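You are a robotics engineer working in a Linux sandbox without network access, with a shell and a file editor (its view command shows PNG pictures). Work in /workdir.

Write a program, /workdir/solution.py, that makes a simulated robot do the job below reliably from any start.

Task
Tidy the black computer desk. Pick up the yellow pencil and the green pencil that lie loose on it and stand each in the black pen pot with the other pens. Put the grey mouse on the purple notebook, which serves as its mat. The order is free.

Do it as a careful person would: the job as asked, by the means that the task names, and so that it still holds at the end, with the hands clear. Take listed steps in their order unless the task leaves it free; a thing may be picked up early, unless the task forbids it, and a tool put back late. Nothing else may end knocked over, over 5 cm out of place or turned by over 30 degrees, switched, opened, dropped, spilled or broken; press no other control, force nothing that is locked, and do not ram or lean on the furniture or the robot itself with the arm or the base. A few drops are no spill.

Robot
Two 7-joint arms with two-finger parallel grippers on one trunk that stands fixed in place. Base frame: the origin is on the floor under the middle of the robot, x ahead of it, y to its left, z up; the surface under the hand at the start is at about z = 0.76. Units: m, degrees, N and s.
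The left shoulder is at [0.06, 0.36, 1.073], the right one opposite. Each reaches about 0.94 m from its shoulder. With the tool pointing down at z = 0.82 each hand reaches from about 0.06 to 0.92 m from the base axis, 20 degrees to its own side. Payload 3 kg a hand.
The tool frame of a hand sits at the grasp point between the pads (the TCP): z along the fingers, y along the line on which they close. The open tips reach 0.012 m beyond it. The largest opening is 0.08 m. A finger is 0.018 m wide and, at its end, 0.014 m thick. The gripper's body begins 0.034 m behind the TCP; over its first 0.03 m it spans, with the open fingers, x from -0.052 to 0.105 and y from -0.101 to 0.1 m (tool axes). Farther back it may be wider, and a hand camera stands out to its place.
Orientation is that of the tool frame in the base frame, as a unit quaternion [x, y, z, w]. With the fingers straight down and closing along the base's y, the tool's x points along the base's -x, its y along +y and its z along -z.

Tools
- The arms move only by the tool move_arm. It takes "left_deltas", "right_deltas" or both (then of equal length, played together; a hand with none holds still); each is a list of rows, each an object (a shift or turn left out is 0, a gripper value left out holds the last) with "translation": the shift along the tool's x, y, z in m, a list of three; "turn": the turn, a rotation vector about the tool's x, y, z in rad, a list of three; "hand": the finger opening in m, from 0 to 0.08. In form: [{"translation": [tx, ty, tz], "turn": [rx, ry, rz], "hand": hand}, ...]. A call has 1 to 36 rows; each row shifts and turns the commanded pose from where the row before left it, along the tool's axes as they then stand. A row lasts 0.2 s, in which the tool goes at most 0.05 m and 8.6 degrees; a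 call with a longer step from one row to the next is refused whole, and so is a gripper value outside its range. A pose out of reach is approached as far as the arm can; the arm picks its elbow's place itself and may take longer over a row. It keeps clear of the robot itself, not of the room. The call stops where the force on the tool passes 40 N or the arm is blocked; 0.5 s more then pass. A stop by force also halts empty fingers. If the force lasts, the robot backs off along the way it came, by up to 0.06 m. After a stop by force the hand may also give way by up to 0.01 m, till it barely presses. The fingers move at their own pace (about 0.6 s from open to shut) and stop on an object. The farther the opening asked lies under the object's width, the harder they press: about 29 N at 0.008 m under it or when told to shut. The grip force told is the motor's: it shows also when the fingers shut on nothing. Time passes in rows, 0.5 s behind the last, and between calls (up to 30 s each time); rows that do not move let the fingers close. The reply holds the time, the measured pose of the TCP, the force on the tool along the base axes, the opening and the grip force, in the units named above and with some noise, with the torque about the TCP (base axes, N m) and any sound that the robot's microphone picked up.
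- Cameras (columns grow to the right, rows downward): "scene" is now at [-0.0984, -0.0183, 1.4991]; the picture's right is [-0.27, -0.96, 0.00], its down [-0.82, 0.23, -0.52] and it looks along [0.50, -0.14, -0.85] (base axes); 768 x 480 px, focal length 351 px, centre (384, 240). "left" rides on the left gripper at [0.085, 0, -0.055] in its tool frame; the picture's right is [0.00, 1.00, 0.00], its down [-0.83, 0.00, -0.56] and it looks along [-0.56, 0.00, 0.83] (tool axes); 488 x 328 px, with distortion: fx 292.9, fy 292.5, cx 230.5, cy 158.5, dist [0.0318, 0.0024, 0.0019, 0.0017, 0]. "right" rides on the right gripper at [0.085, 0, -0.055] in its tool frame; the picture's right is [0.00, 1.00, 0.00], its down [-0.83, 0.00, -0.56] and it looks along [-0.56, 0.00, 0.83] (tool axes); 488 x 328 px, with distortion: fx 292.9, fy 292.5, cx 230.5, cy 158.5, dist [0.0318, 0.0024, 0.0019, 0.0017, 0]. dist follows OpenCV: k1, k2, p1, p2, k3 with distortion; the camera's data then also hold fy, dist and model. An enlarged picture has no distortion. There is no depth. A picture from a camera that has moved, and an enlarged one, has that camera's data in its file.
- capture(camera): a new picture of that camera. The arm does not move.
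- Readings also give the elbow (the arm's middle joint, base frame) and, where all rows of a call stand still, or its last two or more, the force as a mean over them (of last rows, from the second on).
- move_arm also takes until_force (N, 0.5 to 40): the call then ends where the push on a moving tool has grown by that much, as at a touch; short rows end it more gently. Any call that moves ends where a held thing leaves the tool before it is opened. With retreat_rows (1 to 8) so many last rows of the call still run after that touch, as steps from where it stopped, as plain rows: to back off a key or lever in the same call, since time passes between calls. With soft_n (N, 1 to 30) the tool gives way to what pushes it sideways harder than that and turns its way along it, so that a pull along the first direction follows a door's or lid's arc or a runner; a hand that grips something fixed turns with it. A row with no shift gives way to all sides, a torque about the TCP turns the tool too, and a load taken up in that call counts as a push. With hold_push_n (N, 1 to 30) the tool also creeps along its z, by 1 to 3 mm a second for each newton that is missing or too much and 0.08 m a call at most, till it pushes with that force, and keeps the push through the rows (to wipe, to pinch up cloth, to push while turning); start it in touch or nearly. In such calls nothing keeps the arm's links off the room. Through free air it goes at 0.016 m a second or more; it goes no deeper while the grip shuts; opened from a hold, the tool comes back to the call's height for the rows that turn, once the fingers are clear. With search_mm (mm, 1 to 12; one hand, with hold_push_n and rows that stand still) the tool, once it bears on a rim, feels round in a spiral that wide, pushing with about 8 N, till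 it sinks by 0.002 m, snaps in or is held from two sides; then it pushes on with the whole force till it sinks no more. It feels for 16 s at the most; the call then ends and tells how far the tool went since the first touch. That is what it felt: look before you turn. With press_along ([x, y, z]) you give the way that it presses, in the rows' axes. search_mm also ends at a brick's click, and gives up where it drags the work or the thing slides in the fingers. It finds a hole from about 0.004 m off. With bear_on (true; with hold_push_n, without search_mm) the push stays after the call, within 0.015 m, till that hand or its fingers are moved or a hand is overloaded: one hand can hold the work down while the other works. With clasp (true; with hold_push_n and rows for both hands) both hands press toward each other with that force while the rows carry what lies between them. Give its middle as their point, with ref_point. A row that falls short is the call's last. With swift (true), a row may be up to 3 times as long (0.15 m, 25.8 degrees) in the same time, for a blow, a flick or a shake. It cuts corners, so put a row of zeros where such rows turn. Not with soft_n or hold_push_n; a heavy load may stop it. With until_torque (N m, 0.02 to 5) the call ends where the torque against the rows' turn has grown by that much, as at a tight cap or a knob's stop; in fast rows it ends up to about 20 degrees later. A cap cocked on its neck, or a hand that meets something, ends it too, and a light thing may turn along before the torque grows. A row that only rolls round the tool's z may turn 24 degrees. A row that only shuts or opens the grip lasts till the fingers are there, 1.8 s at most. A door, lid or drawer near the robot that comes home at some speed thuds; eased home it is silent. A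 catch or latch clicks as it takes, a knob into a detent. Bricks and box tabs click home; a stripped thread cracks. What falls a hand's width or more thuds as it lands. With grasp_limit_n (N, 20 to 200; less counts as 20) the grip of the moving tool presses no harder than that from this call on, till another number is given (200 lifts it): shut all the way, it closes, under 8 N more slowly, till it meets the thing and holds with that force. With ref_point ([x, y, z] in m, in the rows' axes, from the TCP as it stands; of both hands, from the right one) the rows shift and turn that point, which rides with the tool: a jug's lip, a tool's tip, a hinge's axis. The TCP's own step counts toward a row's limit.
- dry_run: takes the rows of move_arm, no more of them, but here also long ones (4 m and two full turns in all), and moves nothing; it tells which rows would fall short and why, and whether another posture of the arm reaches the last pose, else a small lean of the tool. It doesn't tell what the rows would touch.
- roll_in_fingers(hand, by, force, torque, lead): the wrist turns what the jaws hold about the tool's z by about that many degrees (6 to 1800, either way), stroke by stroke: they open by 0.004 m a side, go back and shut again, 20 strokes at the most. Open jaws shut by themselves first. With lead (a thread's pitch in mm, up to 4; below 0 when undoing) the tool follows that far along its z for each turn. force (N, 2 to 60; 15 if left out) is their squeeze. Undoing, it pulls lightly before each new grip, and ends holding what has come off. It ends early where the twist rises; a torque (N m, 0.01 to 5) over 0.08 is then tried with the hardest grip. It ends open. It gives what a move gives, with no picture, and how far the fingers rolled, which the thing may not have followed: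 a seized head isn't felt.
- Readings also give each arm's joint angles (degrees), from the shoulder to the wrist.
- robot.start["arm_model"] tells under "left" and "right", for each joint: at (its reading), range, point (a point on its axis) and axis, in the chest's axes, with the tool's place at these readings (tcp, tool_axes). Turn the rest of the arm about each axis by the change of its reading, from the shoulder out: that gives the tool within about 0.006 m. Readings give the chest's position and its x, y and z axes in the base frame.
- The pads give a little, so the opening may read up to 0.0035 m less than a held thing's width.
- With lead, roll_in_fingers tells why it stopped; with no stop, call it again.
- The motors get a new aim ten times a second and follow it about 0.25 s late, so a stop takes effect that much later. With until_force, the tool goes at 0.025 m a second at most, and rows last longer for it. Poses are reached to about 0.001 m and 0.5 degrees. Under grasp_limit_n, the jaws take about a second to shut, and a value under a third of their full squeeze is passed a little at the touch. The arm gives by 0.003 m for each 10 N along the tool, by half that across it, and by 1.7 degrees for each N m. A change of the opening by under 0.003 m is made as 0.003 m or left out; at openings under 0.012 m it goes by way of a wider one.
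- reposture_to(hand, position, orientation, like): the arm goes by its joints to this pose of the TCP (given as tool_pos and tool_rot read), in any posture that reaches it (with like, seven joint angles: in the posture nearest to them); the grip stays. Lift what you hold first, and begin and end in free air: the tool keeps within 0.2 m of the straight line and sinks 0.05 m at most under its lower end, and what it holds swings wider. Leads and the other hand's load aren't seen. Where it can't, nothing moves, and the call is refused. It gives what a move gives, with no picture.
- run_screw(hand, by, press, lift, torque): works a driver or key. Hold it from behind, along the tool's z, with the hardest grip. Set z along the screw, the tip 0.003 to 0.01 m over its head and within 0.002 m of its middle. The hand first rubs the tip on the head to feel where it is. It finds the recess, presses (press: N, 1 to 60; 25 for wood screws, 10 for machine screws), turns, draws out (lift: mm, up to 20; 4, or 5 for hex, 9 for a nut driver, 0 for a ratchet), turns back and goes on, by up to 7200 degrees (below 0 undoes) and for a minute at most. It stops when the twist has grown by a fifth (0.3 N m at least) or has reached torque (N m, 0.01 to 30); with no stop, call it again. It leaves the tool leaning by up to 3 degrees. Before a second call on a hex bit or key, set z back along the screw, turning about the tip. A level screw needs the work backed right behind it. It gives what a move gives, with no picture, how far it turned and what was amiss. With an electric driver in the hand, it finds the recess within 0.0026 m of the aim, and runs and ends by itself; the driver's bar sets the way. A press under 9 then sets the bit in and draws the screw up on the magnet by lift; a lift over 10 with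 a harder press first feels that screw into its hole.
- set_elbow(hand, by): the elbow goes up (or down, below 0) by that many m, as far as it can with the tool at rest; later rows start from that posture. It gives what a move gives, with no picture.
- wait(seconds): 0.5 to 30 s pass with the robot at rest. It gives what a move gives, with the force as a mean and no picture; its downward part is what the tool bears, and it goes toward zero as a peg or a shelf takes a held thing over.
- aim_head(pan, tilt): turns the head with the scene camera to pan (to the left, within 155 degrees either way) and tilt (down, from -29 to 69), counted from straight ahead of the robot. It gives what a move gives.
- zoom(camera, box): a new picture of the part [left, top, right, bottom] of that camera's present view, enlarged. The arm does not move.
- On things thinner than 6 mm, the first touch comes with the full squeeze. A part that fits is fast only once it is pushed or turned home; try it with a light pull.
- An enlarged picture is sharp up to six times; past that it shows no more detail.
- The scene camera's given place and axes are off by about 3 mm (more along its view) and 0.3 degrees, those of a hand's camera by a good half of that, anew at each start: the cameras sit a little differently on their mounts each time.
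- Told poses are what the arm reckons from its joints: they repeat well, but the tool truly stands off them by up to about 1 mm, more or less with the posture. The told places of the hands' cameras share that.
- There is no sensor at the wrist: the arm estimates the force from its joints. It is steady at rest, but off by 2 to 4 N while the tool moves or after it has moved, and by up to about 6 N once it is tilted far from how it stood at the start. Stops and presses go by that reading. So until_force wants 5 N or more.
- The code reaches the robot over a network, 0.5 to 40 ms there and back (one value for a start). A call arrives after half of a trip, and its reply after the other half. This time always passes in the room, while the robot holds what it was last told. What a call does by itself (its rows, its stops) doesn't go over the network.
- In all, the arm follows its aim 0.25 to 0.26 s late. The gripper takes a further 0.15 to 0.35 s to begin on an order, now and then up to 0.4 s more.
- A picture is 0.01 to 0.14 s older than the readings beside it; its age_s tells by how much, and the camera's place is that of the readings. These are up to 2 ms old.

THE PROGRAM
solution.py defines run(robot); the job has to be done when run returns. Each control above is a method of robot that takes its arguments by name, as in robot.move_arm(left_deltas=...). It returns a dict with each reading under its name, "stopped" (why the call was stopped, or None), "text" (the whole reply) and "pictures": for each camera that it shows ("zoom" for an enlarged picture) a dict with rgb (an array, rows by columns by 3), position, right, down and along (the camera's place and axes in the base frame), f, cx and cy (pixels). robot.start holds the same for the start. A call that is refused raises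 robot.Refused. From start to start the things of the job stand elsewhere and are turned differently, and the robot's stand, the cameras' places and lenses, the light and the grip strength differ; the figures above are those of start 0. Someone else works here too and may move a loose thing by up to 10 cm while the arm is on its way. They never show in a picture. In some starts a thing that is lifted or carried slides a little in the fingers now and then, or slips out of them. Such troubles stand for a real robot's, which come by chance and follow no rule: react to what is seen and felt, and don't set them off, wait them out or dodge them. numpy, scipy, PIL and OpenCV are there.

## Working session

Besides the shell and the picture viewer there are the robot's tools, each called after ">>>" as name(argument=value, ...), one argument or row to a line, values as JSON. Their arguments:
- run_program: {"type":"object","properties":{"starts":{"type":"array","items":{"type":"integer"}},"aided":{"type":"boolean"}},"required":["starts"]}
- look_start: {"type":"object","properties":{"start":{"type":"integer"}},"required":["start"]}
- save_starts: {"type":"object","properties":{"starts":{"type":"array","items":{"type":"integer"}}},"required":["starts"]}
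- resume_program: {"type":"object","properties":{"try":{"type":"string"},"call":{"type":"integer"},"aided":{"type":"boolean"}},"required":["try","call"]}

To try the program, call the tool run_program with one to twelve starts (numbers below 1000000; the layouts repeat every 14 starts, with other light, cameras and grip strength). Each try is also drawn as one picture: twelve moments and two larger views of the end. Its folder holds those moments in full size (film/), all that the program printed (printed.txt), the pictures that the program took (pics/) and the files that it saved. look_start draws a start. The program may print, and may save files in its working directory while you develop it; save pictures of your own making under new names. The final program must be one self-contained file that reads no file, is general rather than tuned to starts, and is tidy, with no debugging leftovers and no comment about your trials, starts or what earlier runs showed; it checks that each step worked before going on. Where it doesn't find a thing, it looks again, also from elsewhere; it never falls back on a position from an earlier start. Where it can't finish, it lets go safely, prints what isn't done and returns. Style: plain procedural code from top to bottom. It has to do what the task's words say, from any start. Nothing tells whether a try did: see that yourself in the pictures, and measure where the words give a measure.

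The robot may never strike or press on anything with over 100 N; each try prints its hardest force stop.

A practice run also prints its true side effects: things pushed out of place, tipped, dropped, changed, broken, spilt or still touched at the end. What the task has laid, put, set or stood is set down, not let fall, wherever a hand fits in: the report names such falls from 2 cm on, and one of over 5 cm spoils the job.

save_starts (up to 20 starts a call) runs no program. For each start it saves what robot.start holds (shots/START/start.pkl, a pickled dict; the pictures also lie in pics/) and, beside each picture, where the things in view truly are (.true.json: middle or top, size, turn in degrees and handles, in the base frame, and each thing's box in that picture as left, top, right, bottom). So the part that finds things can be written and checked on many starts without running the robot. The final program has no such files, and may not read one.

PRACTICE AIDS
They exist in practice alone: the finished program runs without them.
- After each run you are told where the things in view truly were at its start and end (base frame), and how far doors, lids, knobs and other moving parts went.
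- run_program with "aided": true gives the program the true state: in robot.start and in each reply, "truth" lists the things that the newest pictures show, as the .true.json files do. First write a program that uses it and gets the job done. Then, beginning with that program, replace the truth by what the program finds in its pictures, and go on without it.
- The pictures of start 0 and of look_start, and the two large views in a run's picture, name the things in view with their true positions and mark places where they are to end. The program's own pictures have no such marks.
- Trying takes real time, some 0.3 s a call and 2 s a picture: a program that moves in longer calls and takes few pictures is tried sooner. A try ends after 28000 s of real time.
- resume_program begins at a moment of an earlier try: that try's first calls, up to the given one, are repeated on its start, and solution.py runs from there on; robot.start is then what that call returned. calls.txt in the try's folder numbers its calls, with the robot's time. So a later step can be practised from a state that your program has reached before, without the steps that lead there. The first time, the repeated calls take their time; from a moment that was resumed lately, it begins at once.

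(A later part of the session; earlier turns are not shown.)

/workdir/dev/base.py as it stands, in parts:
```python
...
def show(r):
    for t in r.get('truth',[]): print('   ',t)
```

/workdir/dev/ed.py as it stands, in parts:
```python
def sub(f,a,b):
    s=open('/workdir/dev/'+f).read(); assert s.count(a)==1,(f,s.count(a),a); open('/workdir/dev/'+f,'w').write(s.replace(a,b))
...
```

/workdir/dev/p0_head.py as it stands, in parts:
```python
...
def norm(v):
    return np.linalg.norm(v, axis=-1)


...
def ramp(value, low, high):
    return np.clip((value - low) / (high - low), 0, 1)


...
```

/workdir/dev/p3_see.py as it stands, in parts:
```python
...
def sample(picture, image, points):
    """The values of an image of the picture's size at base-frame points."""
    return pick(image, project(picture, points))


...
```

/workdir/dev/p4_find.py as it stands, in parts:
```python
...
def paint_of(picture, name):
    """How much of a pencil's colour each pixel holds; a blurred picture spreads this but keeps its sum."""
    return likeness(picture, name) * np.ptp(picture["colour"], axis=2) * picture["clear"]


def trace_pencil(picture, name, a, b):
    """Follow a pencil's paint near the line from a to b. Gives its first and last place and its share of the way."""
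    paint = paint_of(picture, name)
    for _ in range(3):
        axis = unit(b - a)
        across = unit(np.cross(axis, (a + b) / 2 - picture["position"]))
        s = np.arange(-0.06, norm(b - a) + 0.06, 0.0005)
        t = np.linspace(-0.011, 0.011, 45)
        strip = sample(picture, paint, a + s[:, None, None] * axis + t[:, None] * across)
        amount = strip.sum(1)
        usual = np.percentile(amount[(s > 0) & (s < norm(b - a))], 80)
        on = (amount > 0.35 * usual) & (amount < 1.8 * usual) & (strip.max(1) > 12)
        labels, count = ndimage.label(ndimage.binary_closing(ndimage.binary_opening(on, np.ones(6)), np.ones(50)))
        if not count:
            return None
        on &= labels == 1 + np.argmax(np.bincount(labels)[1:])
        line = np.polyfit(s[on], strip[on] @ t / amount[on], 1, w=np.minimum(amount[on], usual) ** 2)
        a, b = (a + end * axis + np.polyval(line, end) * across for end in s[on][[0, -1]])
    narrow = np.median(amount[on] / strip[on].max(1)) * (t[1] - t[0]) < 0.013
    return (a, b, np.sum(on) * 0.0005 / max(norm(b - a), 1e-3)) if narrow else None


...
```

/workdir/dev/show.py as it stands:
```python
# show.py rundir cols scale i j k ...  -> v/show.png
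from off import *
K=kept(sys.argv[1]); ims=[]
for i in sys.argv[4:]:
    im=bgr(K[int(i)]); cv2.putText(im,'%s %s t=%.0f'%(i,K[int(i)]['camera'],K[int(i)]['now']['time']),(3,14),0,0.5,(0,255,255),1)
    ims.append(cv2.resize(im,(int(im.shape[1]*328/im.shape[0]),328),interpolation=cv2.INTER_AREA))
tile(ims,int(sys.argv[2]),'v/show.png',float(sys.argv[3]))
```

```bash
cd /workdir; cut -c1-170 runs/026_start32/log.txt | grep -v "^\[[0-9]*\] path" | sed -n 1,260p
```

```text
[4] pic 0 scene 
[4] desk [ 0.619 -0.091 -0.04 ] 0.7
[9] pic 1 scene 
[9] desk [ 0.619 -0.09  -0.033] 0.69
[9] seen keyboard [ 0.383 -0.005  0.76 ] 0.79 
[9] notebook fit 0.65 None
[9] seen notebook [0.59 0.14 0.76] 0.65 err [ 0 -2] yaw 0 tilt 0
[9] seen mouse [ 0.448 -0.314  0.76 ] 1.05 err [ 1 -4] yaw -2 tilt 0
[9] pic 2 scene 
[9] ring [ 0.5073 -0.1104  0.76  ] 0.72 0.36
[9] seen pot [ 0.508 -0.11   0.76 ] 0 err [ 2 -1] yaw -101 tilt 0
[9] seen yellow pencil [ 0.273 -0.074  0.764] 0 err [-2 -1  0] yaw -1 tilt 0
[9] seen green pencil None
[9] pic 3 scene 
[9] seen green pencil [0.435 0.356 0.764] 0 err [3 3 0] yaw -0 tilt 0
[9] === try yellow pencil
[9] arms yellow pencil [(5.1, 'left'), (4.5, 'right')]
[20] pic 4 right 
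[20] ring [ 0.5063 -0.1104  0.76  ] 0.83 0.28
[22] pic 5 right 
[22] ring [ 0.5048 -0.1099  0.76  ] 0.9 0.43
[29] pic 6 right 
[29] ring [ 0.5093 -0.1094  0.76  ] 0.89 0.22
[31] pic 7 right 
[31] ring [ 0.5103 -0.1119  0.76  ] 0.97 0.24
[31] seen white [ 0.507 -0.12   0.831] 0.75 err [0 6 0] yaw 51 tilt 90
[31] seen blue [ 0.502 -0.082  0.834] 0.71 err [ 0 -1 -1] yaw -178 tilt 97
[31] seen red [ 0.529 -0.094  0.834] 0.67 err [ 2 -4 -1] yaw -173 tilt 83
[31] seen black [ 0.484 -0.132  0.834] 0.56 err [ 0 -5 -1] yaw 145 tilt 91
[31] seen yellow pencil [ 0.475 -0.117  0.851] 0.0 err [200 -44  87] yaw -139 tilt 0
[31] seen green pencil [ 0.475 -0.117  0.851] 0.0 err [200 -44  87] yaw -139 tilt 0
[31] seen pot [ 0.508 -0.11   0.76 ] 0 err [ 2 -1] yaw -101 tilt 0
[31] mount right [ 0.8 -1.7  0.8]
[36] pic 8 right 
[36] seen yellow pencil [ 0.276 -0.075  0.764] 0 err [ 1 -2  0] yaw -0 tilt 0
[36] lies 0.1355 0.0247
[36] arms yellow pencil [(6.2, 'left'), (15.6, 'right')]
[36] === try yellow pencil
[40] arms yellow pencil [(6.2, 'left'), (15.7, 'right')]
[50] pic 9 left 
[50] ring [ 0.506  -0.1103  0.76  ] 0.81 0.27
[52] pic 10 left 
[52] ring [ 0.5065 -0.1098  0.76  ] 0.92 0.31
[55] pic 11 left 
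[55] ring [ 0.5035 -0.1078  0.76  ] 0.78 0.25
[58] pic 12 left 
[58] ring [ 0.504  -0.1098  0.76  ] 0.82 0.32
[58] seen white [ 0.504 -0.122  0.831] 0.88 err [-3  4  0] yaw 35 tilt 90
[58] seen blue [ 0.5   -0.082  0.834] 0.69 err [-2 -1 -1] yaw -177 tilt 97
[58] seen red [ 0.529 -0.093  0.834] 0.8 err [ 2 -3 -1] yaw -163 tilt 83
[58] seen black [ 0.484 -0.128  0.834] 0.66 err [ 0 -1 -1] yaw 174 tilt 91
[58] seen yellow pencil [ 0.49  -0.119  0.835] 0.0 err [215 -46  71] yaw -43 tilt 0
[58] seen green pencil [ 0.472 -0.116  0.851] 0.0 err [197 -43  87] yaw -139 tilt 0
[58] seen pot [ 0.505 -0.109  0.76 ] 0 err [-1  0] yaw -101 tilt 0
[58] mount left [0.9 1.  0.2]
[63] pic 13 left 
[63] seen yellow pencil [ 0.275 -0.074  0.764] 0 err [ 0 -1  0] yaw -1 tilt 0
[63] lies 0.135 0.0263
[63] arms yellow pencil [(101.2, 'left'), (11.7, 'right')]
[63] === try green pencil
[67] arms green pencil [(3.6, 'left'), (3.7, 'right')]
[71] pic 14 left 
[71] seen green pencil [0.433 0.353 0.764] 0 err [1 0 0] yaw -0 tilt 0
[71] lies 0.133 0.0561
[71] arms green pencil [(3.6, 'left'), (3.7, 'right')]
[78] pic 15 left 
[78] seen green pencil None
[81] pic 16 left 
[81] seen green pencil None
[83] pic 17 left 
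[83] seen green pencil None
[86] pic 18 left 
[86] seen green pencil None
[88] pic 19 left 
[88] seen green pencil [0.343 0.375 0.764] 0 err [2 1 0] yaw -1 tilt 86
[90] pic 20 left 
[90] seen green pencil None
[95] pic 21 left 
[95] seen green pencil None
[100] pic 22 right 
[100] seen green pencil None
[100] === try green pencil
[102] arms green pencil [(4.9, 'left'), (4.5, 'right')]
[111] pic 23 right 
[111] ring [ 0.509  -0.1094  0.76  ] 0.78 0.32
[113] pic 24 right 
[113] ring [ 0.5095 -0.1109  0.76  ] 0.89 0.4
[120] pic 25 right 
[120] ring [ 0.507  -0.1104  0.76  ] 0.88 0.22
[122] pic 26 right 
[122] ring [ 0.5075 -0.1099  0.76  ] 0.94 0.22
[122] seen white [ 0.507 -0.12   0.831] 0.73 err [0 6 0] yaw 51 tilt 90
[122] seen blue [ 0.501 -0.083  0.834] 0.73 err [-1 -2 -1] yaw 172 tilt 97
[122] seen red [ 0.529 -0.093  0.834] 0.65 err [ 2 -3 -1] yaw -176 tilt 83
[122] seen black [ 0.486 -0.134  0.834] 0.59 err [ 2 -7 -1] yaw 122 tilt 91
[122] seen yellow pencil [ 0.476 -0.117  0.851] 0.0 err [201 -44  87] yaw -139 tilt 0
[122] seen green pencil [ 0.476 -0.117  0.851] 0.0 err [201 -44  87] yaw -139 tilt 0
[122] seen pot [ 0.509 -0.11   0.76 ] 0 err [ 3 -1] yaw -101 tilt 0
[122] mount right [-0.   0.6  0.6]
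[134] pic 27 right 
[134] seen green pencil [0.344 0.373 0.764] 0 err [ 3 -1  0] yaw 0 tilt 86
[134] lies 0.1335 0.0742
[134] arms green pencil [(12.7, 'left'), (4.7, 'right')]
[148] pic 28 right 
[148] seen green pencil [0.344 0.373 0.764] 0 err [ 3 -1  0] yaw 0 tilt 86
[148] grasp 0 0.0 0.0
[152] touch 6 None [-0.3  0.7  1.8] [-0.5, -1.3, 2.8]
[154] shut 0.0065 36.2
[155] pic 29 right 
[155] pic 30 right 
[155] pic 31 right 
[155] inhand green pencil true [69.4 -2.  22.8] model [70.2  0.  22.7] w 0.0065 tilt 87 z [0.778, 0.786]
[155] held [[-0.0, 0.0, -0.0], [-1.0, -1.0, 2.0]]
[181] insert {'line': 0.0065, 'close': 0.0089, 'gap': 0.0233} lean 3.2 cost 3.07 2.8
[181] pic 32 right 
[181] pic 33 right 
[181] pic 34 right 
[181] inhand green pencil true [69.7 -0.3 22.6] model [70.2  0.  22.7] w 0.0065 tilt 87 z [0.954, 1.127]
[181] held [[-1.0, 0.0, -0.0], [-1.0, -1.0, -1.0]]
[181] pic 35 scene 
[181] pot check 0.75 0.75 [ 0. -3.  0.] clear 1.0
[189] lowered None [0.5, -1.1, -0.4]
[192] touch 6 None [ 0.3 -0.1  0.4] [0.6, -0.1, 3.7]
[192] inhand green pencil true [70.2  0.7 22.9] model [70.2  0.  22.7] w 0.0065 tilt 87 z [0.764, 0.936]
[192] pic 36 scene 
[192] pot check 0.57 0.61 [-72.  12.   0.] clear 0.75
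[205] pic 37 right 
[205] ring [ 0.5086 -0.1122  0.76  ] 0.75 0.27
[209] pic 38 right 
[209] ring [ 0.5086 -0.1112  0.76  ] 0.8 0.31
[212] pic 39 right 
[212] ring [ 0.5101 -0.1097  0.76  ] 0.71 0.32
[223] pic 40 right 
[223] ring [ 0.5096 -0.1102  0.76  ] 0.9 0.44
[223] seen white [ 0.508 -0.125  0.831] 0.79 err [1 1 0] yaw -64 tilt 90
[223] seen blue [ 0.501 -0.083  0.834] 0.88 err [-1 -2 -1] yaw 174 tilt 97
[223] seen red [ 0.53  -0.089  0.834] 0.74 err [3 1 0] yaw 165 tilt 83
[223] seen black [ 0.486 -0.126  0.834] 0.68 err [ 2  1 -1] yaw -164 tilt 91
[223] seen yellow pencil [ 0.534 -0.107  0.851] 0.03 err [43 -4 16] yaw -145 tilt 55
[223] seen green pencil [ 0.502 -0.094  0.843] 0.19 err [11  9  8] yaw 145 tilt 55
[223] seen pot [ 0.508 -0.11   0.76 ] 0 err [ 2 -1] yaw -101 tilt 0
[223] mount right [0.4 0.7 0.2]
[223] === try mouse
[232] mouse plan [(np.float64(9.2), 'left', np.float64(4.7)), (np.float64(7.9), 'right', np.float64(6.9))] 6.9 left
[237] pic 41 right 
[237] seen mouse [ 0.448 -0.312  0.76 ] 1.13 err [ 1 -2] yaw -1 tilt 0
[241] pic 42 right 
[241] mouse there 0.68
[244] down [0. 1. 0.]
[246] shut 0.0623 35.8
[278] touch 6 stopped in row 11 (right hand): the forc [0.5 1.2 3.3] [1.1, -0.4, 0.6]
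[281] === try mouse
[293] mouse plan [(np.float64(8.3), 'left', np.float64(4.0)), (np.float64(7.4), 'right', np.float64(6.2))] 6.9 left
[303] pic 43 right 
[303] notebook fit 0.68 None
[303] seen notebook [0.595 0.141 0.76 ] 0.68 err [ 5 -1] yaw 0 tilt 0
[307] pic 44 right 
[307] seen mouse [0.405 0.325 0.76 ] 1.17 err [ 3 -1] yaw -1 tilt 0
[313] pic 45 right 
[313] mouse there 0.68
[316] down [0. 1. 1.]
[317] shut 0.0626 35.3
[327] touch 6 None [0.5 0.3 2.6] [0.4, -1.0, 4.2]
[330] === try mouse
[342] mouse plan [(np.float64(6.4), 'left', np.float64(3.8)), (np.float64(7.4), 'right', np.float64(6.4))] 6.9 left
[347] pic 46 left 
[347] notebook fit 0.68 None
[347] seen notebook [0.593 0.141 0.76 ] 0.68 err [ 3 -1] yaw 1 tilt 0
[352] pic 47 left 
[352] seen mouse [0.428 0.33  0.76 ] 1.17 err [0 2] yaw -1 tilt 0
[361] pic 48 left 
[361] mouse there 0.48
[364] down [ 1. 14. 13.]
[370] pic 49 left 
[370] seen mouse [0.429 0.328 0.76 ] 1.17 err [1 0] yaw -1 tilt 0
[376] pic 50 left 
[376] mouse there 0.48
[379] down [-0. 13. 14.]
[386] pic 51 left 
[386] seen mouse [0.429 0.328 0.76 ] 1.17 err [1 0] yaw -1 tilt 0
[392] pic 52 left 
[392] mouse there 0.48
[394] down [ 0. 13. 13.]
[401] pic 53 left 
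[401] seen mouse [0.429 0.329 0.76 ] 1.17 err [1 1] yaw -1 tilt 0
[407] pic 54 left 
[407] mouse there 0.46
[410] down [-0. 12. 13.]
[411] === try yellow pencil
[417] arms yellow pencil [(103.3, 'left'), (4.8, 'right')]
[422] pic 55 right 
[422] seen yellow pencil [ 0.276 -0.075  0.764] 0 err [ 1 -2  0] yaw -1 tilt 0
[422] lies 0.136 0.0279
[422] arms yellow pencil [(7.7, 'left'), (6.0, 'right')]
[429] pic 56 right 
[429] seen yellow pencil [ 0.276 -0.075  0.764] 0 err [ 1 -2  0] yaw -0 tilt 0
[429] grasp 2 inf 1.0
[432] pic 57 right 
[432] seen yellow pencil [ 0.276 -0.075  0.764] 0 err [ 1 -2  0] yaw -0 tilt 0
[432] lies 0.136 0.024
[432] arms yellow pencil [(7.7, 'left'), (9.5, 'right')]
[432] === try yellow pencil
[437] arms yellow pencil [(7.7, 'left'), (103.5, 'right')]
[446] pic 58 left 
[446] ring [ 0.5042 -0.1082  0.76  ] 0.74 0.29
[448] pic 59 left 
[448] ring [ 0.5067 -0.1082  0.76  ] 0.73 0.26
[453] pic 60 left 
[453] ring [ 0.5067 -0.1082  0.76  ] 0.75 0.31
[462] pic 61 left 
[462] ring [ 0.5062 -0.1092  0.76  ] 0.77 0.26
[462] seen white [ 0.503 -0.119  0.831] 0.84 err [-4  7  0] yaw 66 tilt 90
[462] seen blue [ 0.499 -0.08   0.834] 0.69 err [-3  1 -1] yaw -178 tilt 97
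[462] seen red [ 0.528 -0.092  0.834] 0.86 err [ 1 -2  0] yaw -170 tilt 83
[462] seen black [ 0.483 -0.13   0.834] 0.79 err [-1 -3 -1] yaw 153 tilt 91
[462] seen yellow pencil [ 0.531 -0.103  0.851] 0.02 err [40  0 16] yaw 170 tilt 55
[462] seen green pencil [ 0.485 -0.103  0.851] 0.18 err [-6  0 16] yaw 17 tilt 55
[462] seen pot [ 0.506 -0.109  0.76 ] 0 err [0 0] yaw -101 tilt 0
[462] mount left [0.1 0.  0.5]
[466] pic 62 left 
[466] seen yellow pencil [ 0.274 -0.073  0.764] 0 err [-1  0  0] yaw -1 tilt 0
[466] lies 0.135 0.0255
[466] arms yellow pencil [(19.3, 'left'), (9.6, 'right')]
[466] === try mouse
[470] mouse plan [(np.float64(6.2), 'left', np.float64(3.8)), (np.float64(7.5), 'right', np.float64(6.0))] 7.0 left
[474] pic 63 left 
[474] notebook fit 0.68 None
[474] seen notebook [0.593 0.142 0.76 ] 0.68 err [3 0] yaw 1 tilt 0
[478] pic 64 left 
[478] seen mouse [0.428 0.33  0.76 ] 1.16 err [0 2] yaw -1 tilt 0
[486] pic 65 left 
[486] mouse there 0.59
[489] down [ 1.  0. -0.]
[491] shut 0.0623 36.0
[503] pic 66 left 
[503] pic 67 scene 
[503] notebook fit 0.67 0.52
[503] inhand mouse true [ 8.9 -0.3 -5.1] model [ 1.8 -0.5 -3.8] w 0.0623 tilt 1 z [0.801, 0.84]
[503] seen notebook [0.593 0.142 0.76 ] 0.68 err [3 0] yaw 1 tilt 0
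[508] touch 6 stopped in row 12 (left hand): the force [ 1.  -2.   2.8] [-0.4, -1.7, -0.6]
[521] pic 68 left 
[521] seen mouse [0.587 0.183 0.773] 1.18 err [1 1] yaw -1 tilt 0
[521] notebook fit 0.66 None
[521] seen notebook [0.593 0.142 0.76 ] 0.66 err [3 0] yaw 1 tilt 0
[521] === try yellow pencil
[525] arms yellow pencil [(19.2, 'left'), (9.6, 'right')]
[534] pic 69 right 
[534] ring [ 0.508  -0.1126  0.76  ] 0.69 0.31
[536] pic 70 right 
[536] ring [ 0.5095 -0.1106  0.76  ] 0.87 0.43
[543] pic 71 right 
[543] ring [ 0.5075 -0.1101  0.76  ] 0.81 0.21
[545] pic 72 right 
[545] ring [ 0.5075 -0.1101  0.76  ] 0.86 0.24
[545] seen white [ 0.509 -0.119  0.831] 0.69 err [2 7 0] yaw 43 tilt 90
[545] seen blue [ 0.501 -0.083  0.834] 0.73 err [-1 -2 -1] yaw 175 tilt 97
[545] seen red [ 0.53  -0.093  0.834] 0.66 err [ 3 -3  0] yaw -173 tilt 83
[545] seen black [ 0.486 -0.13   0.834] 0.55 err [ 2 -3 -1] yaw 174 tilt 91
[545] seen yellow pencil [ 0.528 -0.106  0.851] 0.03 err [37 -3 16] yaw -168 tilt 55
[545] seen green pencil [ 0.483 -0.104  0.851] 0.2 err [-8 -1 16] yaw -31 tilt 55
```

```bash
cd /workdir; python3 dev/t20.py runs/026_start32 green 14 15 16 17 18 19 20 21
```

```text
14 [0.433 0.358 1.224] (np.float64(0.133), np.float64(1.0))
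14 [0.379 0.447 0.02 ] None
14 [0.322 0.445 0.02 ] None
 hue [121. 126. 128.] sat [0.24 0.45 0.51] clear 1.0
15 [0.356 0.396 1.276] (np.float64(0.035), np.float64(1.01))
15 [0.367 0.444 1.381] (np.float64(0.036), np.float64(1.01))
15 [0.363 0.426 1.381] (np.float64(0.036), np.float64(1.01))
 hue [106. 126. 128.] sat [0.33 0.47 0.55] clear 0.9987705
16 [0.341 0.379 1.276] (np.float64(0.051), np.float64(1.01))
16 [ 0.289  0.447 -0.033] None
16 [0.43  0.442 3.057] None
 hue [118. 125. 134.] sat [0.21 0.34 0.5 ] clear 1.0
17 [0.337 0.373 1.276] (np.float64(0.036), np.float64(1.01))
17 [0.31  0.446 0.02 ] None
17 [0.261 0.339 2.9  ] None
 hue [117. 125. 134.] sat [0.21 0.28 0.46] clear 1.0
18 [0.347 0.379 1.224] (np.float64(0.134), np.float64(0.84))
18 [0.277 0.345 2.69 ] None
18 [ 0.493  0.446 -0.033] None
 hue [122. 128. 130.] sat [0.23 0.41 0.48] clear 0.91283053
19 [0.344 0.379 1.224] (np.float64(0.134), np.float64(1.0))
19 [0.229 0.46  1.591] (np.float64(0.056), np.float64(0.91))
19 [0.227 0.482 1.643] (np.float64(0.058), np.float64(0.9))
 hue [101. 127. 129.] sat [0.22 0.38 0.44] clear 1.0
20 [0.337 0.37  1.276] (np.float64(0.072), np.float64(1.01))
20 [ 0.298  0.446 -0.033] None
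20 [ 0.31   0.446 -0.033] None
 hue [101. 124. 131.] sat [0.21 0.28 0.44] clear 0.9972145
21 [0.331 0.349 1.224] (np.float64(0.074), np.float64(1.01))
21 [0.229 0.274 0.072] None
21 [0.256 0.276 0.072] None
 hue [ 96. 112. 128.] sat [0.2  0.25 0.32] clear 1.0
```

View /workdir/v/show.png

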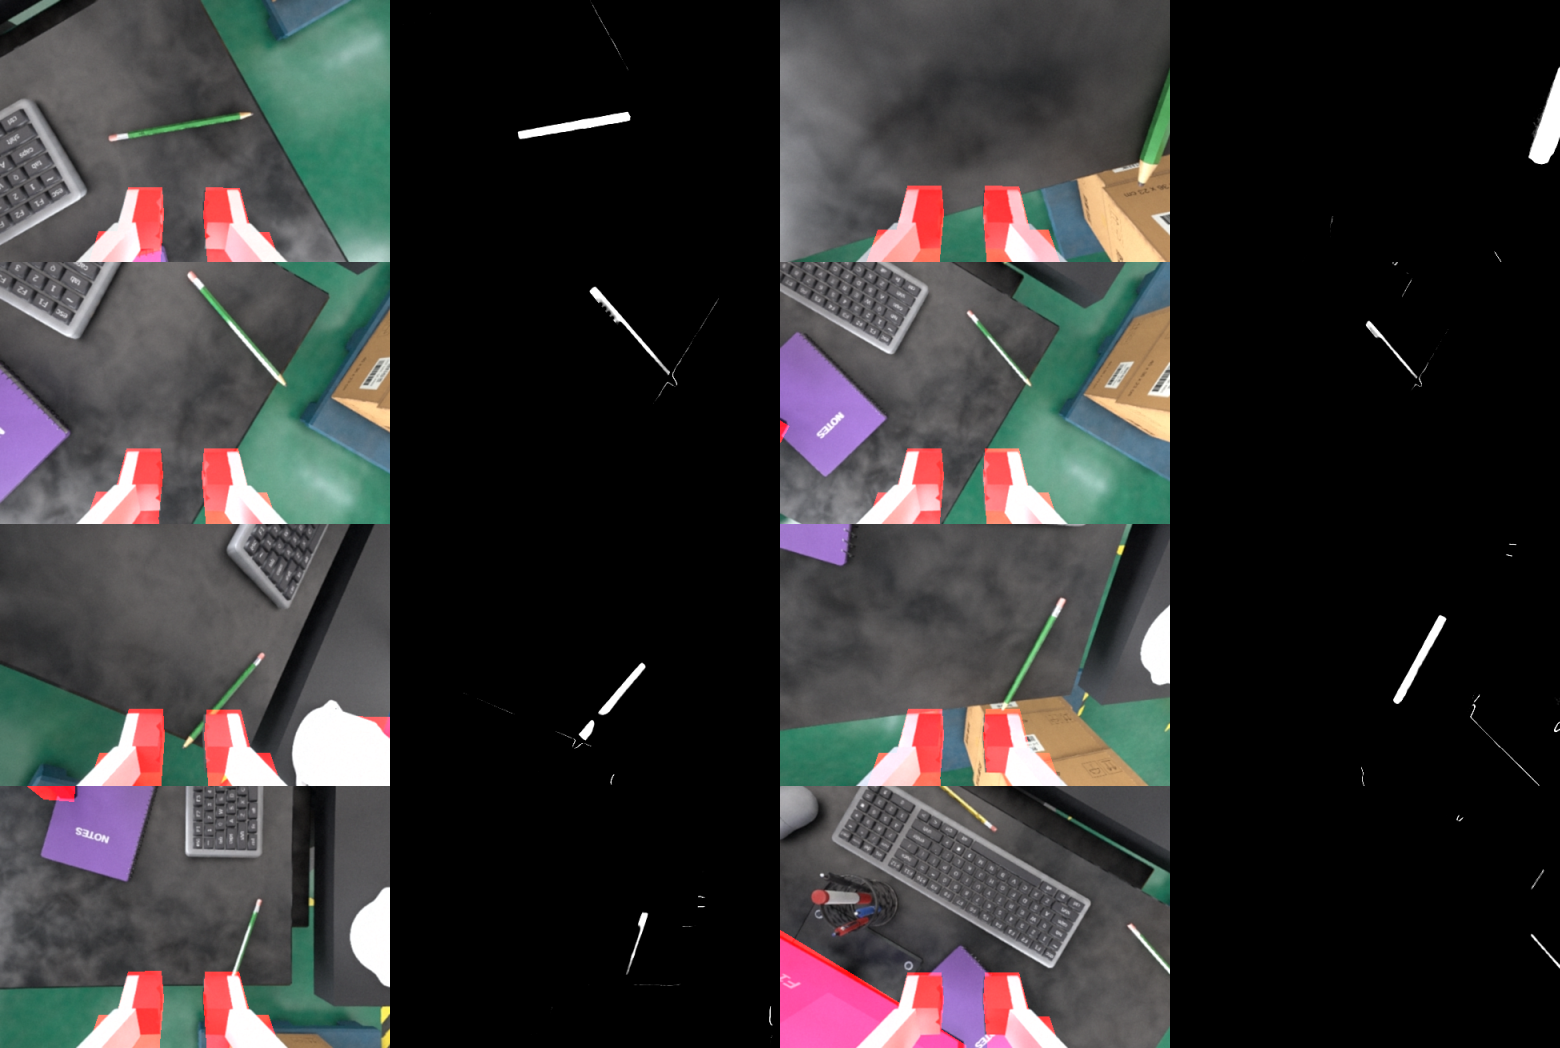

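```bash
cd /workdir; cat dev/t21.py; cat dev/off.py; cat dev/ed.py; cat dev/t17.py | head -20
```

```text
# pencil finder over all kept pictures with truth
from off import *
G=load(['p0_head.py','dbg.py','p1_kin.py','p2_move.py','p3_see.py','p4_find.py','p4b_pot.py','p5_look.py','p6_survey.py']); G['log']=lambda *a:0; globals().update(G)
import os
if not os.path.exists('v/pencilset.pkl') or 'new' in sys.argv:
  S=[]
  for d in sorted(glob.glob('runs/014_*')+glob.glob('runs/02[1-9]_*')+glob.glob('runs/010_*')):
    try: K=kept(d)
    except Exception: continue
    s=int(d.split('start')[1]); learn_arms(pickle.load(open(f'shots/{s%14}/start.pkl','rb')))
    for i,k in enumerate(K):
        if 'desk' not in k['world']: continue
        T=[t for t in k['truth'] or [] if t['name']=='pencil' and abs(t.get('tilt',0))<3 and t['centre'][2]<0.768]
        if not T: continue
        now.update(k['now']); world.clear(); world.update(k['world']); p=prepare(dict(k['pic']))
        for t in T:
            ends=np.array(t['centre'])+np.outer([-0.087,0.088],heading(np.radians(t['yaw'])))
            line=np.linspace(*ends,20)
            vis=in_view(p,line,3)&(sample(p,p['clear'],line)>0.9)
            if vis.mean()<0.3: continue
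            band=line[:,None]+grid([-0.004,0,0.004],[-0.004,0,0.004],[0.002])
            sc={n:sample(p,likeness(p,n),band).max(1)[vis].mean() for n in PENCILS}
            n=max(sc,key=sc.get)
            if sc[n]<0.5: continue
            S.append(dict(d=d,i=i,s=s,cam=k['camera'],name=n,ends=ends,vis=vis,dist=norm(p['position']-t['centre']),pic={**k['pic'],'rgb':cv2.imencode('.png',k['pic']['rgb'])[1]},now=k['now'],world=k['world']))
  pickle.dump(S,open('v/pencilset.pkl','wb'))
S=pickle.load(open('v/pencilset.pkl','rb')); print(len(S))
R=[]; C=[]
for e in S:
    learn_arms(pickle.load(open(f"shots/{e['s']%14}/start.pkl",'rb'))); now.update(e['now']); world.clear(); world.update(e['world'])
    pic=dict(e['pic']); pic['rgb']=cv2.imdecode(pic['rgb'],1); ax=unit(e['ends'][1]-e['ends'][0])
    if e['dist']<0.16 and e['cam']!='scene':
        p=prepare(pic); world[e['name']]={'ends':e['ends']+[0.002,-0.002,0]}; near=int(np.argmin(norm(e['ends']-tool(e['cam'])[0])))
        f=track_pencil(p,e['name'],near)
        if f is None: print('track miss',e['d'],e['i'],e['name'],e['vis'].mean()); continue
        dv=(f[near]-e['ends'][near])*1000; C.append((e['name'],near,dv@ax,dv@np.cross(UP,ax),np.degrees(np.cross(ax,unit(f[1]-f[0]))[2])))
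    elif e['vis'].all():
        p=prepare(pic); f=find_paint(p,e['name'])
        if f is None: print('miss',e['d'],e['i'],e['cam'],e['name'],e['dist'].round(2)); continue
        flip=(f[1]-f[0])@ax<0
        if flip: print('flip',e['d'],e['i'],e['cam'],e['name'],e['dist'].round(2)); f=f[::-1]
        R.append((e['name'],e['cam']=='scene' or e['dist']>0.36,(f[0]-e['ends'][0])@ax*1000,(f[1]-e['ends'][0])@ax*1000,norm(f[1]-f[0])*1000,(f.mean(0)-e['ends'].mean(0))@np.cross(UP,ax)*1000))
for n in PENCILS:
    for far in(0,1):
        A=np.array([r[2:] for r in R if r[0]==n and r[1]==far]); print(n,'far' if far else 'near',len(A),'med',np.median(A,0).round(1),'sd',A.std(0).round(1),'len range',A[:,2].min().round(),A[:,2].max().round())
    for near in(0,1):
        A=np.array([r[2:] for r in C if r[0]==n and r[1]==near])
        if len(A): print(n,'track',near,len(A),np.median(A,0).round(1),A.std(0).round(1))
import sys,pickle,json,time,numpy as np
def load(parts):
    G={'log':print}
    exec(compile(''.join(open('dev/'+p).read() for p in parts),'sol','exec'),G); return G
def truth(s):
    seen={}
    for k in [x for x in range(s%14,400,14)]:
      for c in ['scene','left','right']:
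        try: T=json.load(open(f'shots/{k}/pics/000_{c}.true.json'))['things']
        except Exception: continue
        for t in T: seen[(t['name'],tuple(np.round(t['centre'],2)))]=t
    return list(seen.values())
import cv2,glob
def kept(d):
    K=pickle.load(open(d+'/kept.pkl','rb'))
    for k in K: k['pic']['rgb']=cv2.imdecode(k['pic']['rgb'],1)
    return K
def bgr(k): return np.ascontiguousarray(k['pic']['rgb'][...,::-1])
from tile import tile
def sub(f,a,b):
    s=open('/workdir/dev/'+f).read(); assert s.count(a)==1,(f,s.count(a),a); open('/workdir/dev/'+f,'w').write(s.replace(a,b))
def cut(f,a,b,new):
    s=open('/workdir/dev/'+f).read(); i=s.index(a); j=s.index(b,i) if b else len(s); open('/workdir/dev/'+f,'w').write(s[:i]+new+s[j:])
from plan import *
def rests():
    for side in SIDES:
        p,R=map(np.array,zip(*[rest_pose(side,np.sign(shoulder(side)[1])*b) for b in (0.15,-0.2,0.6,arms[side]['home']*np.sign(shoulder(side)[1]))])); ws=postures_for(side,(p[:,None],R[:,None],np.arange(4.)))
        if not ws: print('no rest',side)
        if ws: now[side+'_joint angles']=ws[0][2]
if __name__=='__main__':
  for s,w in WORLDS:
    enter(w); rests(); [world.pop(n) for n in PENCILS]
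    ch=mouse_grasps(); out=[]
    for side in SIDES:
        ws=postures_for(side,ch,('mouse',)); 
        if not ws: out.append(side[0]+' -'); continue
        c,g,q=ws[0]; ld=mouse_load(side,ch[0][g,-1],ch[1][g,-1]); c2=on_notebook(ld); w2=postures_for(side,c2,('mouse','notebook'))
        out.append('%s grasp %.1f tilt %.0f -> %s'%(side[0],c,np.degrees(np.arccos(-ch[1][g,-1,2,2])),'%.1f (%.1f)'%(w2[0][0],c2[2][w2[0][1]]) if w2 else None))
    print(s%14,np.isfinite(ch[2]).sum(),out)
```

```bash
cd /workdir; python3 dev/t21.py new > v/t21_before.txt 2>&1; cat v/t21_before.txt; cd dev; python3 - <<'E'
from ed import *
sub('p4_find.py','''        strip = sample(picture, paint, a + s[:, None, None] * axis + t[:, None] * across)
        amount = strip.sum(1)
        usual = np.percentile(amount[(s > 0) & (s < norm(b - a))], 80)
        on = (amount > 0.35 * usual) & (amount < 1.8 * usual) & (strip.max(1) > 12)
''','''        strip, value = (sample(picture, image, a + s[:, None, None] * axis + t[:, None] * across) for image in (paint, picture["hsv"][2]))
        tinted, between = strip.max(1) > 12, (s > 0) & (s < norm(b - a))
        glare = ramp(value, 0.7, 0.9) * ramp(value - value[:, [0, -1]].max(1, keepdims=True), 0.15, 0.3) * tinted[:, None]
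        strip = np.maximum(strip, ndimage.grey_opening(glare, (50, 1)) * np.percentile(strip.max(1)[between], 80))
        amount = strip.sum(1)
        usual = np.percentile(amount[between], 80)
        on = (amount > 0.35 * usual) & (amount < 1.8 * usual) & tinted
''')
sub('p4_find.py','''    """Follow a pencil's paint near the line from a to b. Gives its first and last place and its share of the way."""''','''    """Follow a pencil's paint, and any glare on it, near the line from a to b. Gives its ends and its share of the way."""''')
E
cd ..; echo ======; python3 dev/t21.py;  python3 dev/t20.py runs/026_start32 green 14 16 17 18 19 20 21 | grep -v None
```

```text
489
flip runs/010_start20 1 scene green pencil 0.98
flip runs/010_start23 1 scene green pencil 1.08
miss runs/021_start5 1 scene green pencil 1.15
track miss runs/023_start19 28 green pencil 0.45
track miss runs/024_start30 9 yellow pencil 0.6
miss runs/024_start33 1 scene green pencil 1.15
miss runs/025_start33 1 scene green pencil 1.15
yellow pencil near 71 med [ 24.3 160.1 136.    0.5] sd [1.4 1.5 1.1 1.8] len range 133.0 139.0
yellow pencil far 117 med [ 24.7 160.5 135.5  -0.2] sd [4.5 3.8 3.8 3.7] len range 121.0 165.0
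yellow pencil track 0 23 [ 0.   0.1 -0.1] [1.4 1.3 0.3]
yellow pencil track 1 13 [ 0.  -0.1 -0.5] [1.7 0.8 0.3]
green pencil near 57 med [ 23.7 158.8 135.5   0.6] sd [2.  2.6 2.1 1.6] len range 121.0 138.0
green pencil far 83 med [ 25.9 158.  132.5   1.1] sd [5.2 5.5 5.3 4.1] len range 111.0 147.0
green pencil track 0 16 [0. 0. 0.] [1.2 1.6 0.4]
green pencil track 1 6 [-1.8  0.7  0.4] [1.6 0.3 0.3]
======
489
flip runs/010_start20 1 scene green pencil 0.98
flip runs/010_start23 1 scene green pencil 1.08
miss runs/021_start5 1 scene green pencil 1.15
track miss runs/023_start19 28 green pencil 0.45
track miss runs/024_start30 9 yellow pencil 0.6
miss runs/024_start33 1 scene green pencil 1.15
miss runs/025_start33 1 scene green pencil 1.15
yellow pencil near 71 med [ 24.1 161.8 137.5   0.5] sd [1.5 3.4 3.6 1.8] len range 134.0 150.0
yellow pencil far 117 med [ 24.4 161.7 136.5  -0.2] sd [4.5 4.7 5.  3.6] len range 121.0 165.0
yellow pencil track 0 23 [ 0.   0.1 -0.1] [1.4 1.3 0.3]
yellow pencil track 1 13 [ 0.5 -0.1 -0.5] [3.  0.5 0.2]
green pencil near 57 med [ 23.7 159.1 135.5   0.6] sd [2.  1.7 1.  1.5] len range 133.0 138.0
green pencil far 83 med [ 25.9 158.  132.5   1.1] sd [5.3 5.5 5.3 4.1] len range 111.0 147.0
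green pencil track 0 16 [0. 0. 0.] [1.1 1.6 0.4]
green pencil track 1 6 [-1.8  0.7  0.4] [1.7 0.3 0.3]
14 [0.433 0.358 1.224] (np.float64(0.133), np.float64(1.0))
 hue [121. 126. 128.] sat [0.24 0.45 0.51] clear 1.0
16 [0.341 0.379 1.276] (np.float64(0.147), np.float64(1.0))
 hue [118. 125. 134.] sat [0.21 0.34 0.5 ] clear 1.0
17 [0.337 0.373 1.276] (np.float64(0.132), np.float64(1.0))
 hue [117. 125. 134.] sat [0.21 0.28 0.46] clear 1.0
18 [0.347 0.379 1.224] (np.float64(0.134), np.float64(0.84))
 hue [122. 128. 130.] sat [0.23 0.41 0.48] clear 0.91283053
19 [0.344 0.379 1.224] (np.float64(0.134), np.float64(1.0))
19 [0.229 0.46  1.591] (np.float64(0.056), np.float64(0.91))
19 [0.227 0.482 1.643] (np.float64(0.058), np.float64(0.9))
 hue [101. 127. 129.] sat [0.22 0.38 0.44] clear 1.0
20 [0.337 0.37  1.276] (np.float64(0.103), np.float64(1.0))
 hue [101. 124. 131.] sat [0.21 0.28 0.44] clear 0.9972145
21 [0.331 0.349 1.224] (np.float64(0.075), np.float64(1.01))
 hue [ 96. 112. 128.] sat [0.2  0.25 0.32] clear 1.0
```

```bash
cd /workdir; cd dev; python3 - <<'E'
from ed import *
sub('p4_find.py','''        strip, value = (sample(picture, image, a + s[:, None, None] * axis + t[:, None] * across) for image in (paint, picture["hsv"][2]))
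        tinted, between = strip.max(1) > 12, (s > 0) & (s < norm(b - a))
        glare = ramp(value, 0.7, 0.9) * ramp(value - value[:, [0, -1]].max(1, keepdims=True), 0.15, 0.3) * tinted[:, None]
        strip = np.maximum(strip, ndimage.grey_opening(glare, (50, 1)) * np.percentile(strip.max(1)[between], 80))
''','''        strip, pale = (sample(picture, image, a + s[:, None, None] * axis + t[:, None] * across) for image in (paint, paleness))
        between = (s > 0) & (s < norm(b - a))
        deepest = np.percentile(strip.max(1)[between], 80)
        tinted = strip.max(1) > max(12, 0.25 * deepest)
        glare = ramp(pale, 0.55, 0.8) * ramp(pale - pale[:, [0, -1]].max(1, keepdims=True), 0.15, 0.3) * tinted[:, None]
        strip = np.maximum(strip, deepest * ndimage.grey_opening(glare, (50, 1)))
''')
sub('p4_find.py','''    paint = paint_of(picture, name)
    for _ in range(3):''','''    paint, paleness = paint_of(picture, name), picture["colour"].min(2) / 255
    for _ in range(3):''')
E
cd ..; python3 dev/t21.py;  python3 dev/t20.py runs/026_start32 green 14 16 17 18 19 20 21 | grep -v 'None\|hue'
```

```text
489
flip runs/010_start20 1 scene green pencil 0.98
flip runs/010_start23 1 scene green pencil 1.08
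miss runs/021_start5 1 scene green pencil 1.15
track miss runs/023_start19 28 green pencil 0.45
track miss runs/024_start30 9 yellow pencil 0.6
miss runs/024_start33 1 scene green pencil 1.15
miss runs/025_start33 1 scene green pencil 1.15
yellow pencil near 71 med [ 24.3 160.1 136.    0.5] sd [1.4 1.5 1.1 1.8] len range 133.0 139.0
yellow pencil far 117 med [ 24.7 160.5 135.5  -0.2] sd [4.5 3.8 3.8 3.7] len range 121.0 165.0
yellow pencil track 0 23 [ 0.   0.1 -0.1] [1.4 1.3 0.3]
yellow pencil track 1 13 [ 0.  -0.1 -0.5] [1.7 0.6 0.3]
green pencil near 57 med [ 23.7 159.1 135.5   0.6] sd [2.  1.7 1.1 1.5] len range 133.0 138.0
green pencil far 83 med [ 25.9 158.  132.5   1.1] sd [5.2 5.5 5.3 4.1] len range 111.0 147.0
green pencil track 0 16 [0. 0. 0.] [1.2 1.6 0.4]
green pencil track 1 6 [-1.8  0.7  0.4] [1.6 0.3 0.3]
14 [0.433 0.358 1.224] (np.float64(0.133), np.float64(1.0))
16 [0.341 0.379 1.276] (np.float64(0.134), np.float64(1.0))
17 [0.337 0.373 1.276] (np.float64(0.131), np.float64(1.0))
18 [0.347 0.379 1.224] (np.float64(0.134), np.float64(0.84))
19 [0.344 0.379 1.224] (np.float64(0.134), np.float64(1.0))
19 [0.229 0.46  1.591] (np.float64(0.056), np.float64(0.91))
19 [0.227 0.482 1.643] (np.float64(0.058), np.float64(0.9))
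20 [0.337 0.37  1.276] (np.float64(0.099), np.float64(1.01))
21 [0.331 0.349 1.224] (np.float64(0.075), np.float64(1.01))
```

```bash
cd /workdir; python3 dev/show.py runs/023_start19 1 1 28; cp v/show.png v/a.png; python3 dev/show.py runs/024_start30 1 1 9; cp v/show.png v/b.png;  python3 dev/show.py runs/026_start32 3 1 48 65 40; python3 -c "
import cv2,numpy as np
a,b,c=[cv2.imread('v/%s.png'%n) for n in('a','b','show')]
t=np.hstack([a,b]); t=np.pad(t,((0,0),(0,c.shape[1]-t.shape[1]),(0,0))); cv2.imwrite('v/show.png',np.vstack([t,c]))"; grep -n "down\|mouse" runs/026_start32/log.txt | sed -n 20,24p; sed -n 1,2p runs/026_start32/calls.txt; awk '$0 ~ /36[0-5]\./' runs/026_start32/calls.txt | cut -c1-300
```

```text
232:[386] seen mouse [0.429 0.328 0.76 ] 1.17 err [1 0] yaw -1 tilt 0
235:[392] mouse there 0.48
236:[394] down [ 0. 13. 13.]
239:[401] seen mouse [0.429 0.329 0.76 ] 1.17 err [1 1] yaw -1 tilt 0
242:[407] mouse there 0.46
1 1.9 s move_arm
2 3.6 s move_arm
267 361.0 s move_arm
268 361.0 s capture
269 363.6 s move_arm
270 365.3 s move_arm
```

View /workdir/v/show.png

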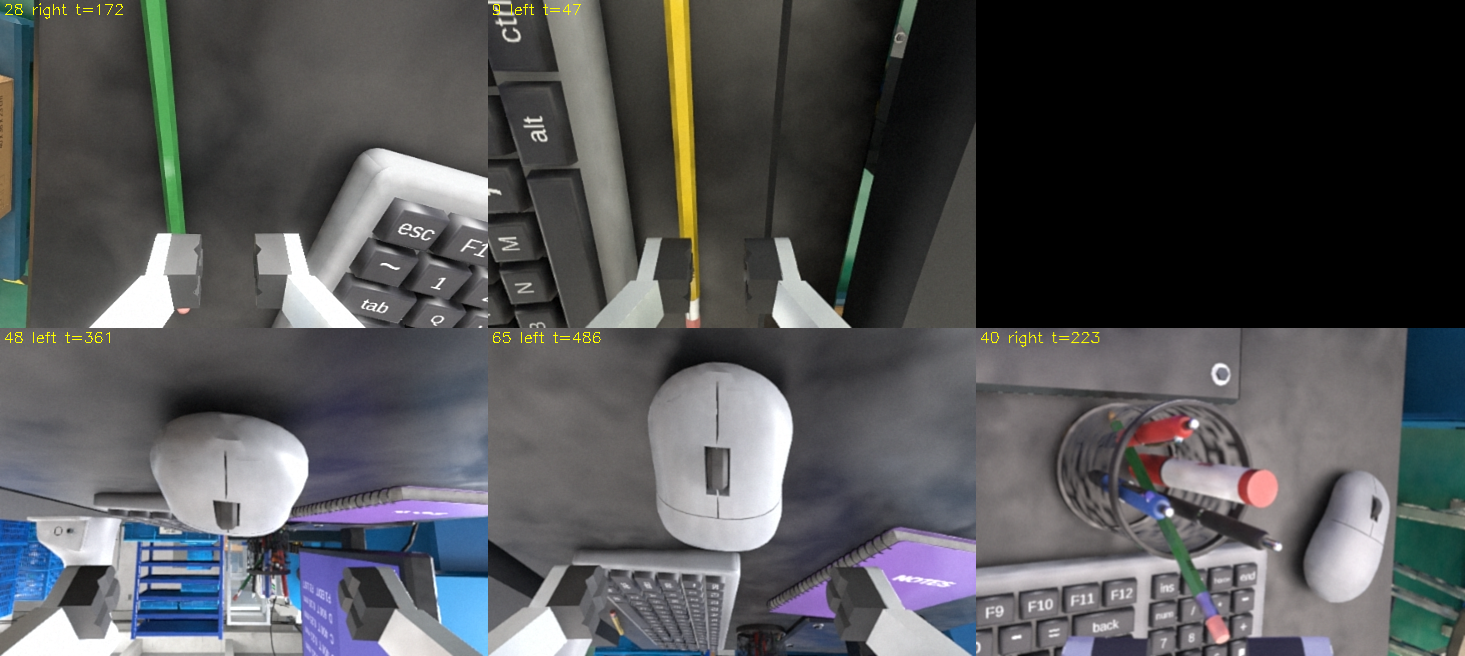

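```bash
cd /workdir; grep -h "seen \(yellow\|green\) pencil \[.* 0.8[0-9]*\] " runs/01[4-9]*/log.txt runs/02*/log.txt | sed 's/.*\] \([-0-9.]*\) err.*/\1/' | grep -v seen | sort -n | uniq -c | tr '\n' ';'; echo; cat dev/sim.py; cat dev/plan.py; cat dev/t16.py
```

```text
     97 0.0;      3 0.02;      4 0.03;      3 0.18;      3 0.19;      1 0.2;      1 0.21;      1 0.22;      3 0.24;      1 0.25;      2 0.26;      2 0.27;      2 0.28;      3 0.29;      3 0.3;      3 0.31;      2 0.32;      2 0.33;      1 0.34;      3 0.35;      1 0.36;      2 0.4;      1 0.42;      3 0.43;      1 0.44;      1 0.45;      1 0.46;      1 0.47;      1 0.48;      1 0.49;      1 0.5;
# offline worlds from kept data
from off import *
G=load(['p0_head.py','dbg.py','p1_kin.py','p2_move.py','p3_see.py','p4_find.py','p4b_pot.py','p5_look.py','p6_survey.py','p6b_carry.py','p7_pencil.py','p8_mouse.py']); G['log']=lambda *a:0; globals().update(G)
import os
D=sorted(glob.glob('runs/009_*')+glob.glob('runs/010_*'),key=lambda d:int(d.split('start')[1])%14)
def make(d):
    K=kept(d); s=int(d.split('start')[1]); learn_arms(pickle.load(open(f'shots/{s}/start.pkl','rb'))); world.clear()
    h=[k for k in K if k['tag']=='head'][0]; now.update(h['now']); world['desk']=find_desk(h['pic']); world['gaze']=world['desk']; T=truth(s)
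    for t in T:
        c=np.array(t['centre']); y=np.radians(t['yaw']); at=np.r_[c[:2],DESK_Z]
        if t['name']=='pen pot': world['pot']={'at':at}
        n={'keyboard':'keyboard','notebook':'notebook','computer mouse':'mouse'}.get(t['name'])
        if n: world[n]={'at':at,'yaw':y+np.pi/2}
        if t['name']=='pencil': world[PENCILS[int(into(world['desk'],c)[1]>0.2)]]={'ends':c+np.outer([-0.087,0.088],heading(y))}
    if 'mouse' not in world: world['mouse']={'at':np.array([0.173,-0.74,0.76]),'yaw':np.radians(92)}
    P=[]
    for k in K:
        if k['tag']=='pot': now.update(k['now']); P.append(prepare(k['pic']))
    for p in P: p['position']=p['position']+world['pot']['at']-find_pot(p,world['pot']['at'],0.02)
    S={}
    for col in('white','blue','red','black'): S[col],v=fit_stick(P,col,S)
    world['pot']['sticks']=S; now.update(h['now'])
    return s,pickle.loads(pickle.dumps((dict(arms),dict(now),dict(world))))
if not os.path.exists('v/worlds.pkl'): pickle.dump([make(d) for d in D],open('v/worlds.pkl','wb'))
WORLDS=pickle.load(open('v/worlds.pkl','rb'))
def enter(w):
    a,n,wo=pickle.loads(pickle.dumps(w)); arms.update(a); now.update(n); world.clear(); world.update(wo)
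from sim import *
def draw(label,paths=(),S=380):
    im=np.full((300,400,3),255,np.uint8); d=world['desk']
    px=lambda P:(np.stack([200-into(d,np.atleast_2d(P))[:,1]*S,130-into(d,np.atleast_2d(P))[:,0]*S],-1)).astype(np.int32)
    def rect(f,h,c): cv2.polylines(im,[px(out_of(f,np.array([[1,1,0],[1,-1,0],[-1,-1,0],[-1,1,0]])*np.r_[h[:2],0]))],True,c,1)
    rect(d,DESK_SIZE/2,(0,0,0))
    for f,h in solids(): rect(f,h,(120,120,120))
    if 'notebook' in world: rect(world['notebook'],SIZE['notebook']/2,(200,0,200))
    if 'mouse' in world: rect(world['mouse'],SIZE['mouse']/2,(255,0,0))
    cv2.circle(im,tuple(px(world['pot']['at'])[0]),int(.04*S),(0,0,0),2)
    for n,c in zip(PENCILS,((0,200,220),(0,160,0))):
        if n in world: cv2.polylines(im,[px(world[n]['ends'])],False,c,2)
    for sd in SIDES:
        cv2.circle(im,tuple(px(shoulder(sd))[0]),int(.76*S),(0,0,255) if sd=='right' else (255,150,0),1); cv2.circle(im,tuple(px(shoulder(sd))[0]),5,(0,0,255) if sd=='right' else (255,150,0),-1)
    for P in paths:
        cv2.polylines(im,[px(P)],False,(0,0,255),1)
    cv2.putText(im,str(label),(3,16),0,0.5,(0,0,0),1); return im
if __name__=='__main__':
    ims=[]
    for s,w in WORLDS: enter(w); ims.append(draw(s%14))
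    tile(ims,4,'v/show.png',0.95)
from t17 import *
import time
class Fake:
    class Refused(Exception): pass
    def reposture_to(self,hand,position,like,orientation):
        self.path.append(like); return {hand+'_joint angles':like,hand+'_tool_pos':position,hand+'_tool_rot':orientation,'stopped':None}
def put(side,q):
    p,R=forward(side,q[None])[:2]; now[side+'_joint angles']=q; now[side+'_tool_pos']=p[0]; now[side+'_tool_rot']=Rotation.from_matrix(R[0]).as_quat()
def carry(side,ld,ch,g,q,target,skip):
    put(side,inverse(side,ch[0][g,-1:]+0.02*UP,ch[1][g,-1:],q[None])[0][0]); now[side+'_width']=ld['width']
    F=Fake(); F.path=[joints(side)]; t=time.time(); c2=target(); way=go_to(F,side,c2,ld,skip); t=time.time()-t
    if way is None: return 'NOWAY',None
    pl,R=forward(side,np.array(F.path))[:2]; pts=placed(pl,R,ld['points']); PATHS.append(pts.mean(1))
    return '%s %.0fs c%.1f %s'%(side[0],t,c2[2][way],' '.join('%d'%(100*(z-DESK_Z)+.5) for z in pts[...,2].min(1))),way
ims=[]
for s,w in [WORLDS[int(i)] for i in sys.argv[1:]]:
    enter(w); out=[]; PATHS=[]
    for name in PENCILS:
        rests(); side=pencil_arm(name); ch,near=pencil_grasps(name); _,g,q=postures_for(side,ch,(name,))[0]; ld=grasped(side,name,near[g],ch[0][g,-1],ch[1][g,-1])
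        out.append(carry(side,ld,ch,g,q,lambda:insertions(ld),(name,))[0]); world.pop(name)
    for _ in range(3):
        rests(); t=time.time(); side,onward,relay,fin=mouse_plan(); t=time.time()-t; ch=mouse_grasps(onward); ws=postures_for(side,ch,('mouse',))
        if not ws: out.append('NOGRASP'); break
        _,g,q=ws[0]; ld=mouse_load(side,ch[0][g,-1],ch[1][g,-1]); put(side,q)
        direct=least_cost(side,on_notebook(ld),('mouse','notebook'))<relay
        o,way=carry(side,ld,ch,g,q,(lambda:on_notebook(ld)) if direct else (lambda:on_free_desk(ld,fin,world['notebook']['at'])),('mouse','notebook') if direct else ('mouse',))
        out.append('M(%.0fs,%.0f) '%(t,np.degrees(MOUSE_TILTS[g%9]))+o)
        if direct or way is None: break
        note_left(ld)
    print(s%14,' | '.join(out),flush=True); enter(w); ims.append(draw(s%14,PATHS))
tile(ims,4,'v/show%s.png'%sys.argv[1],0.95)
```

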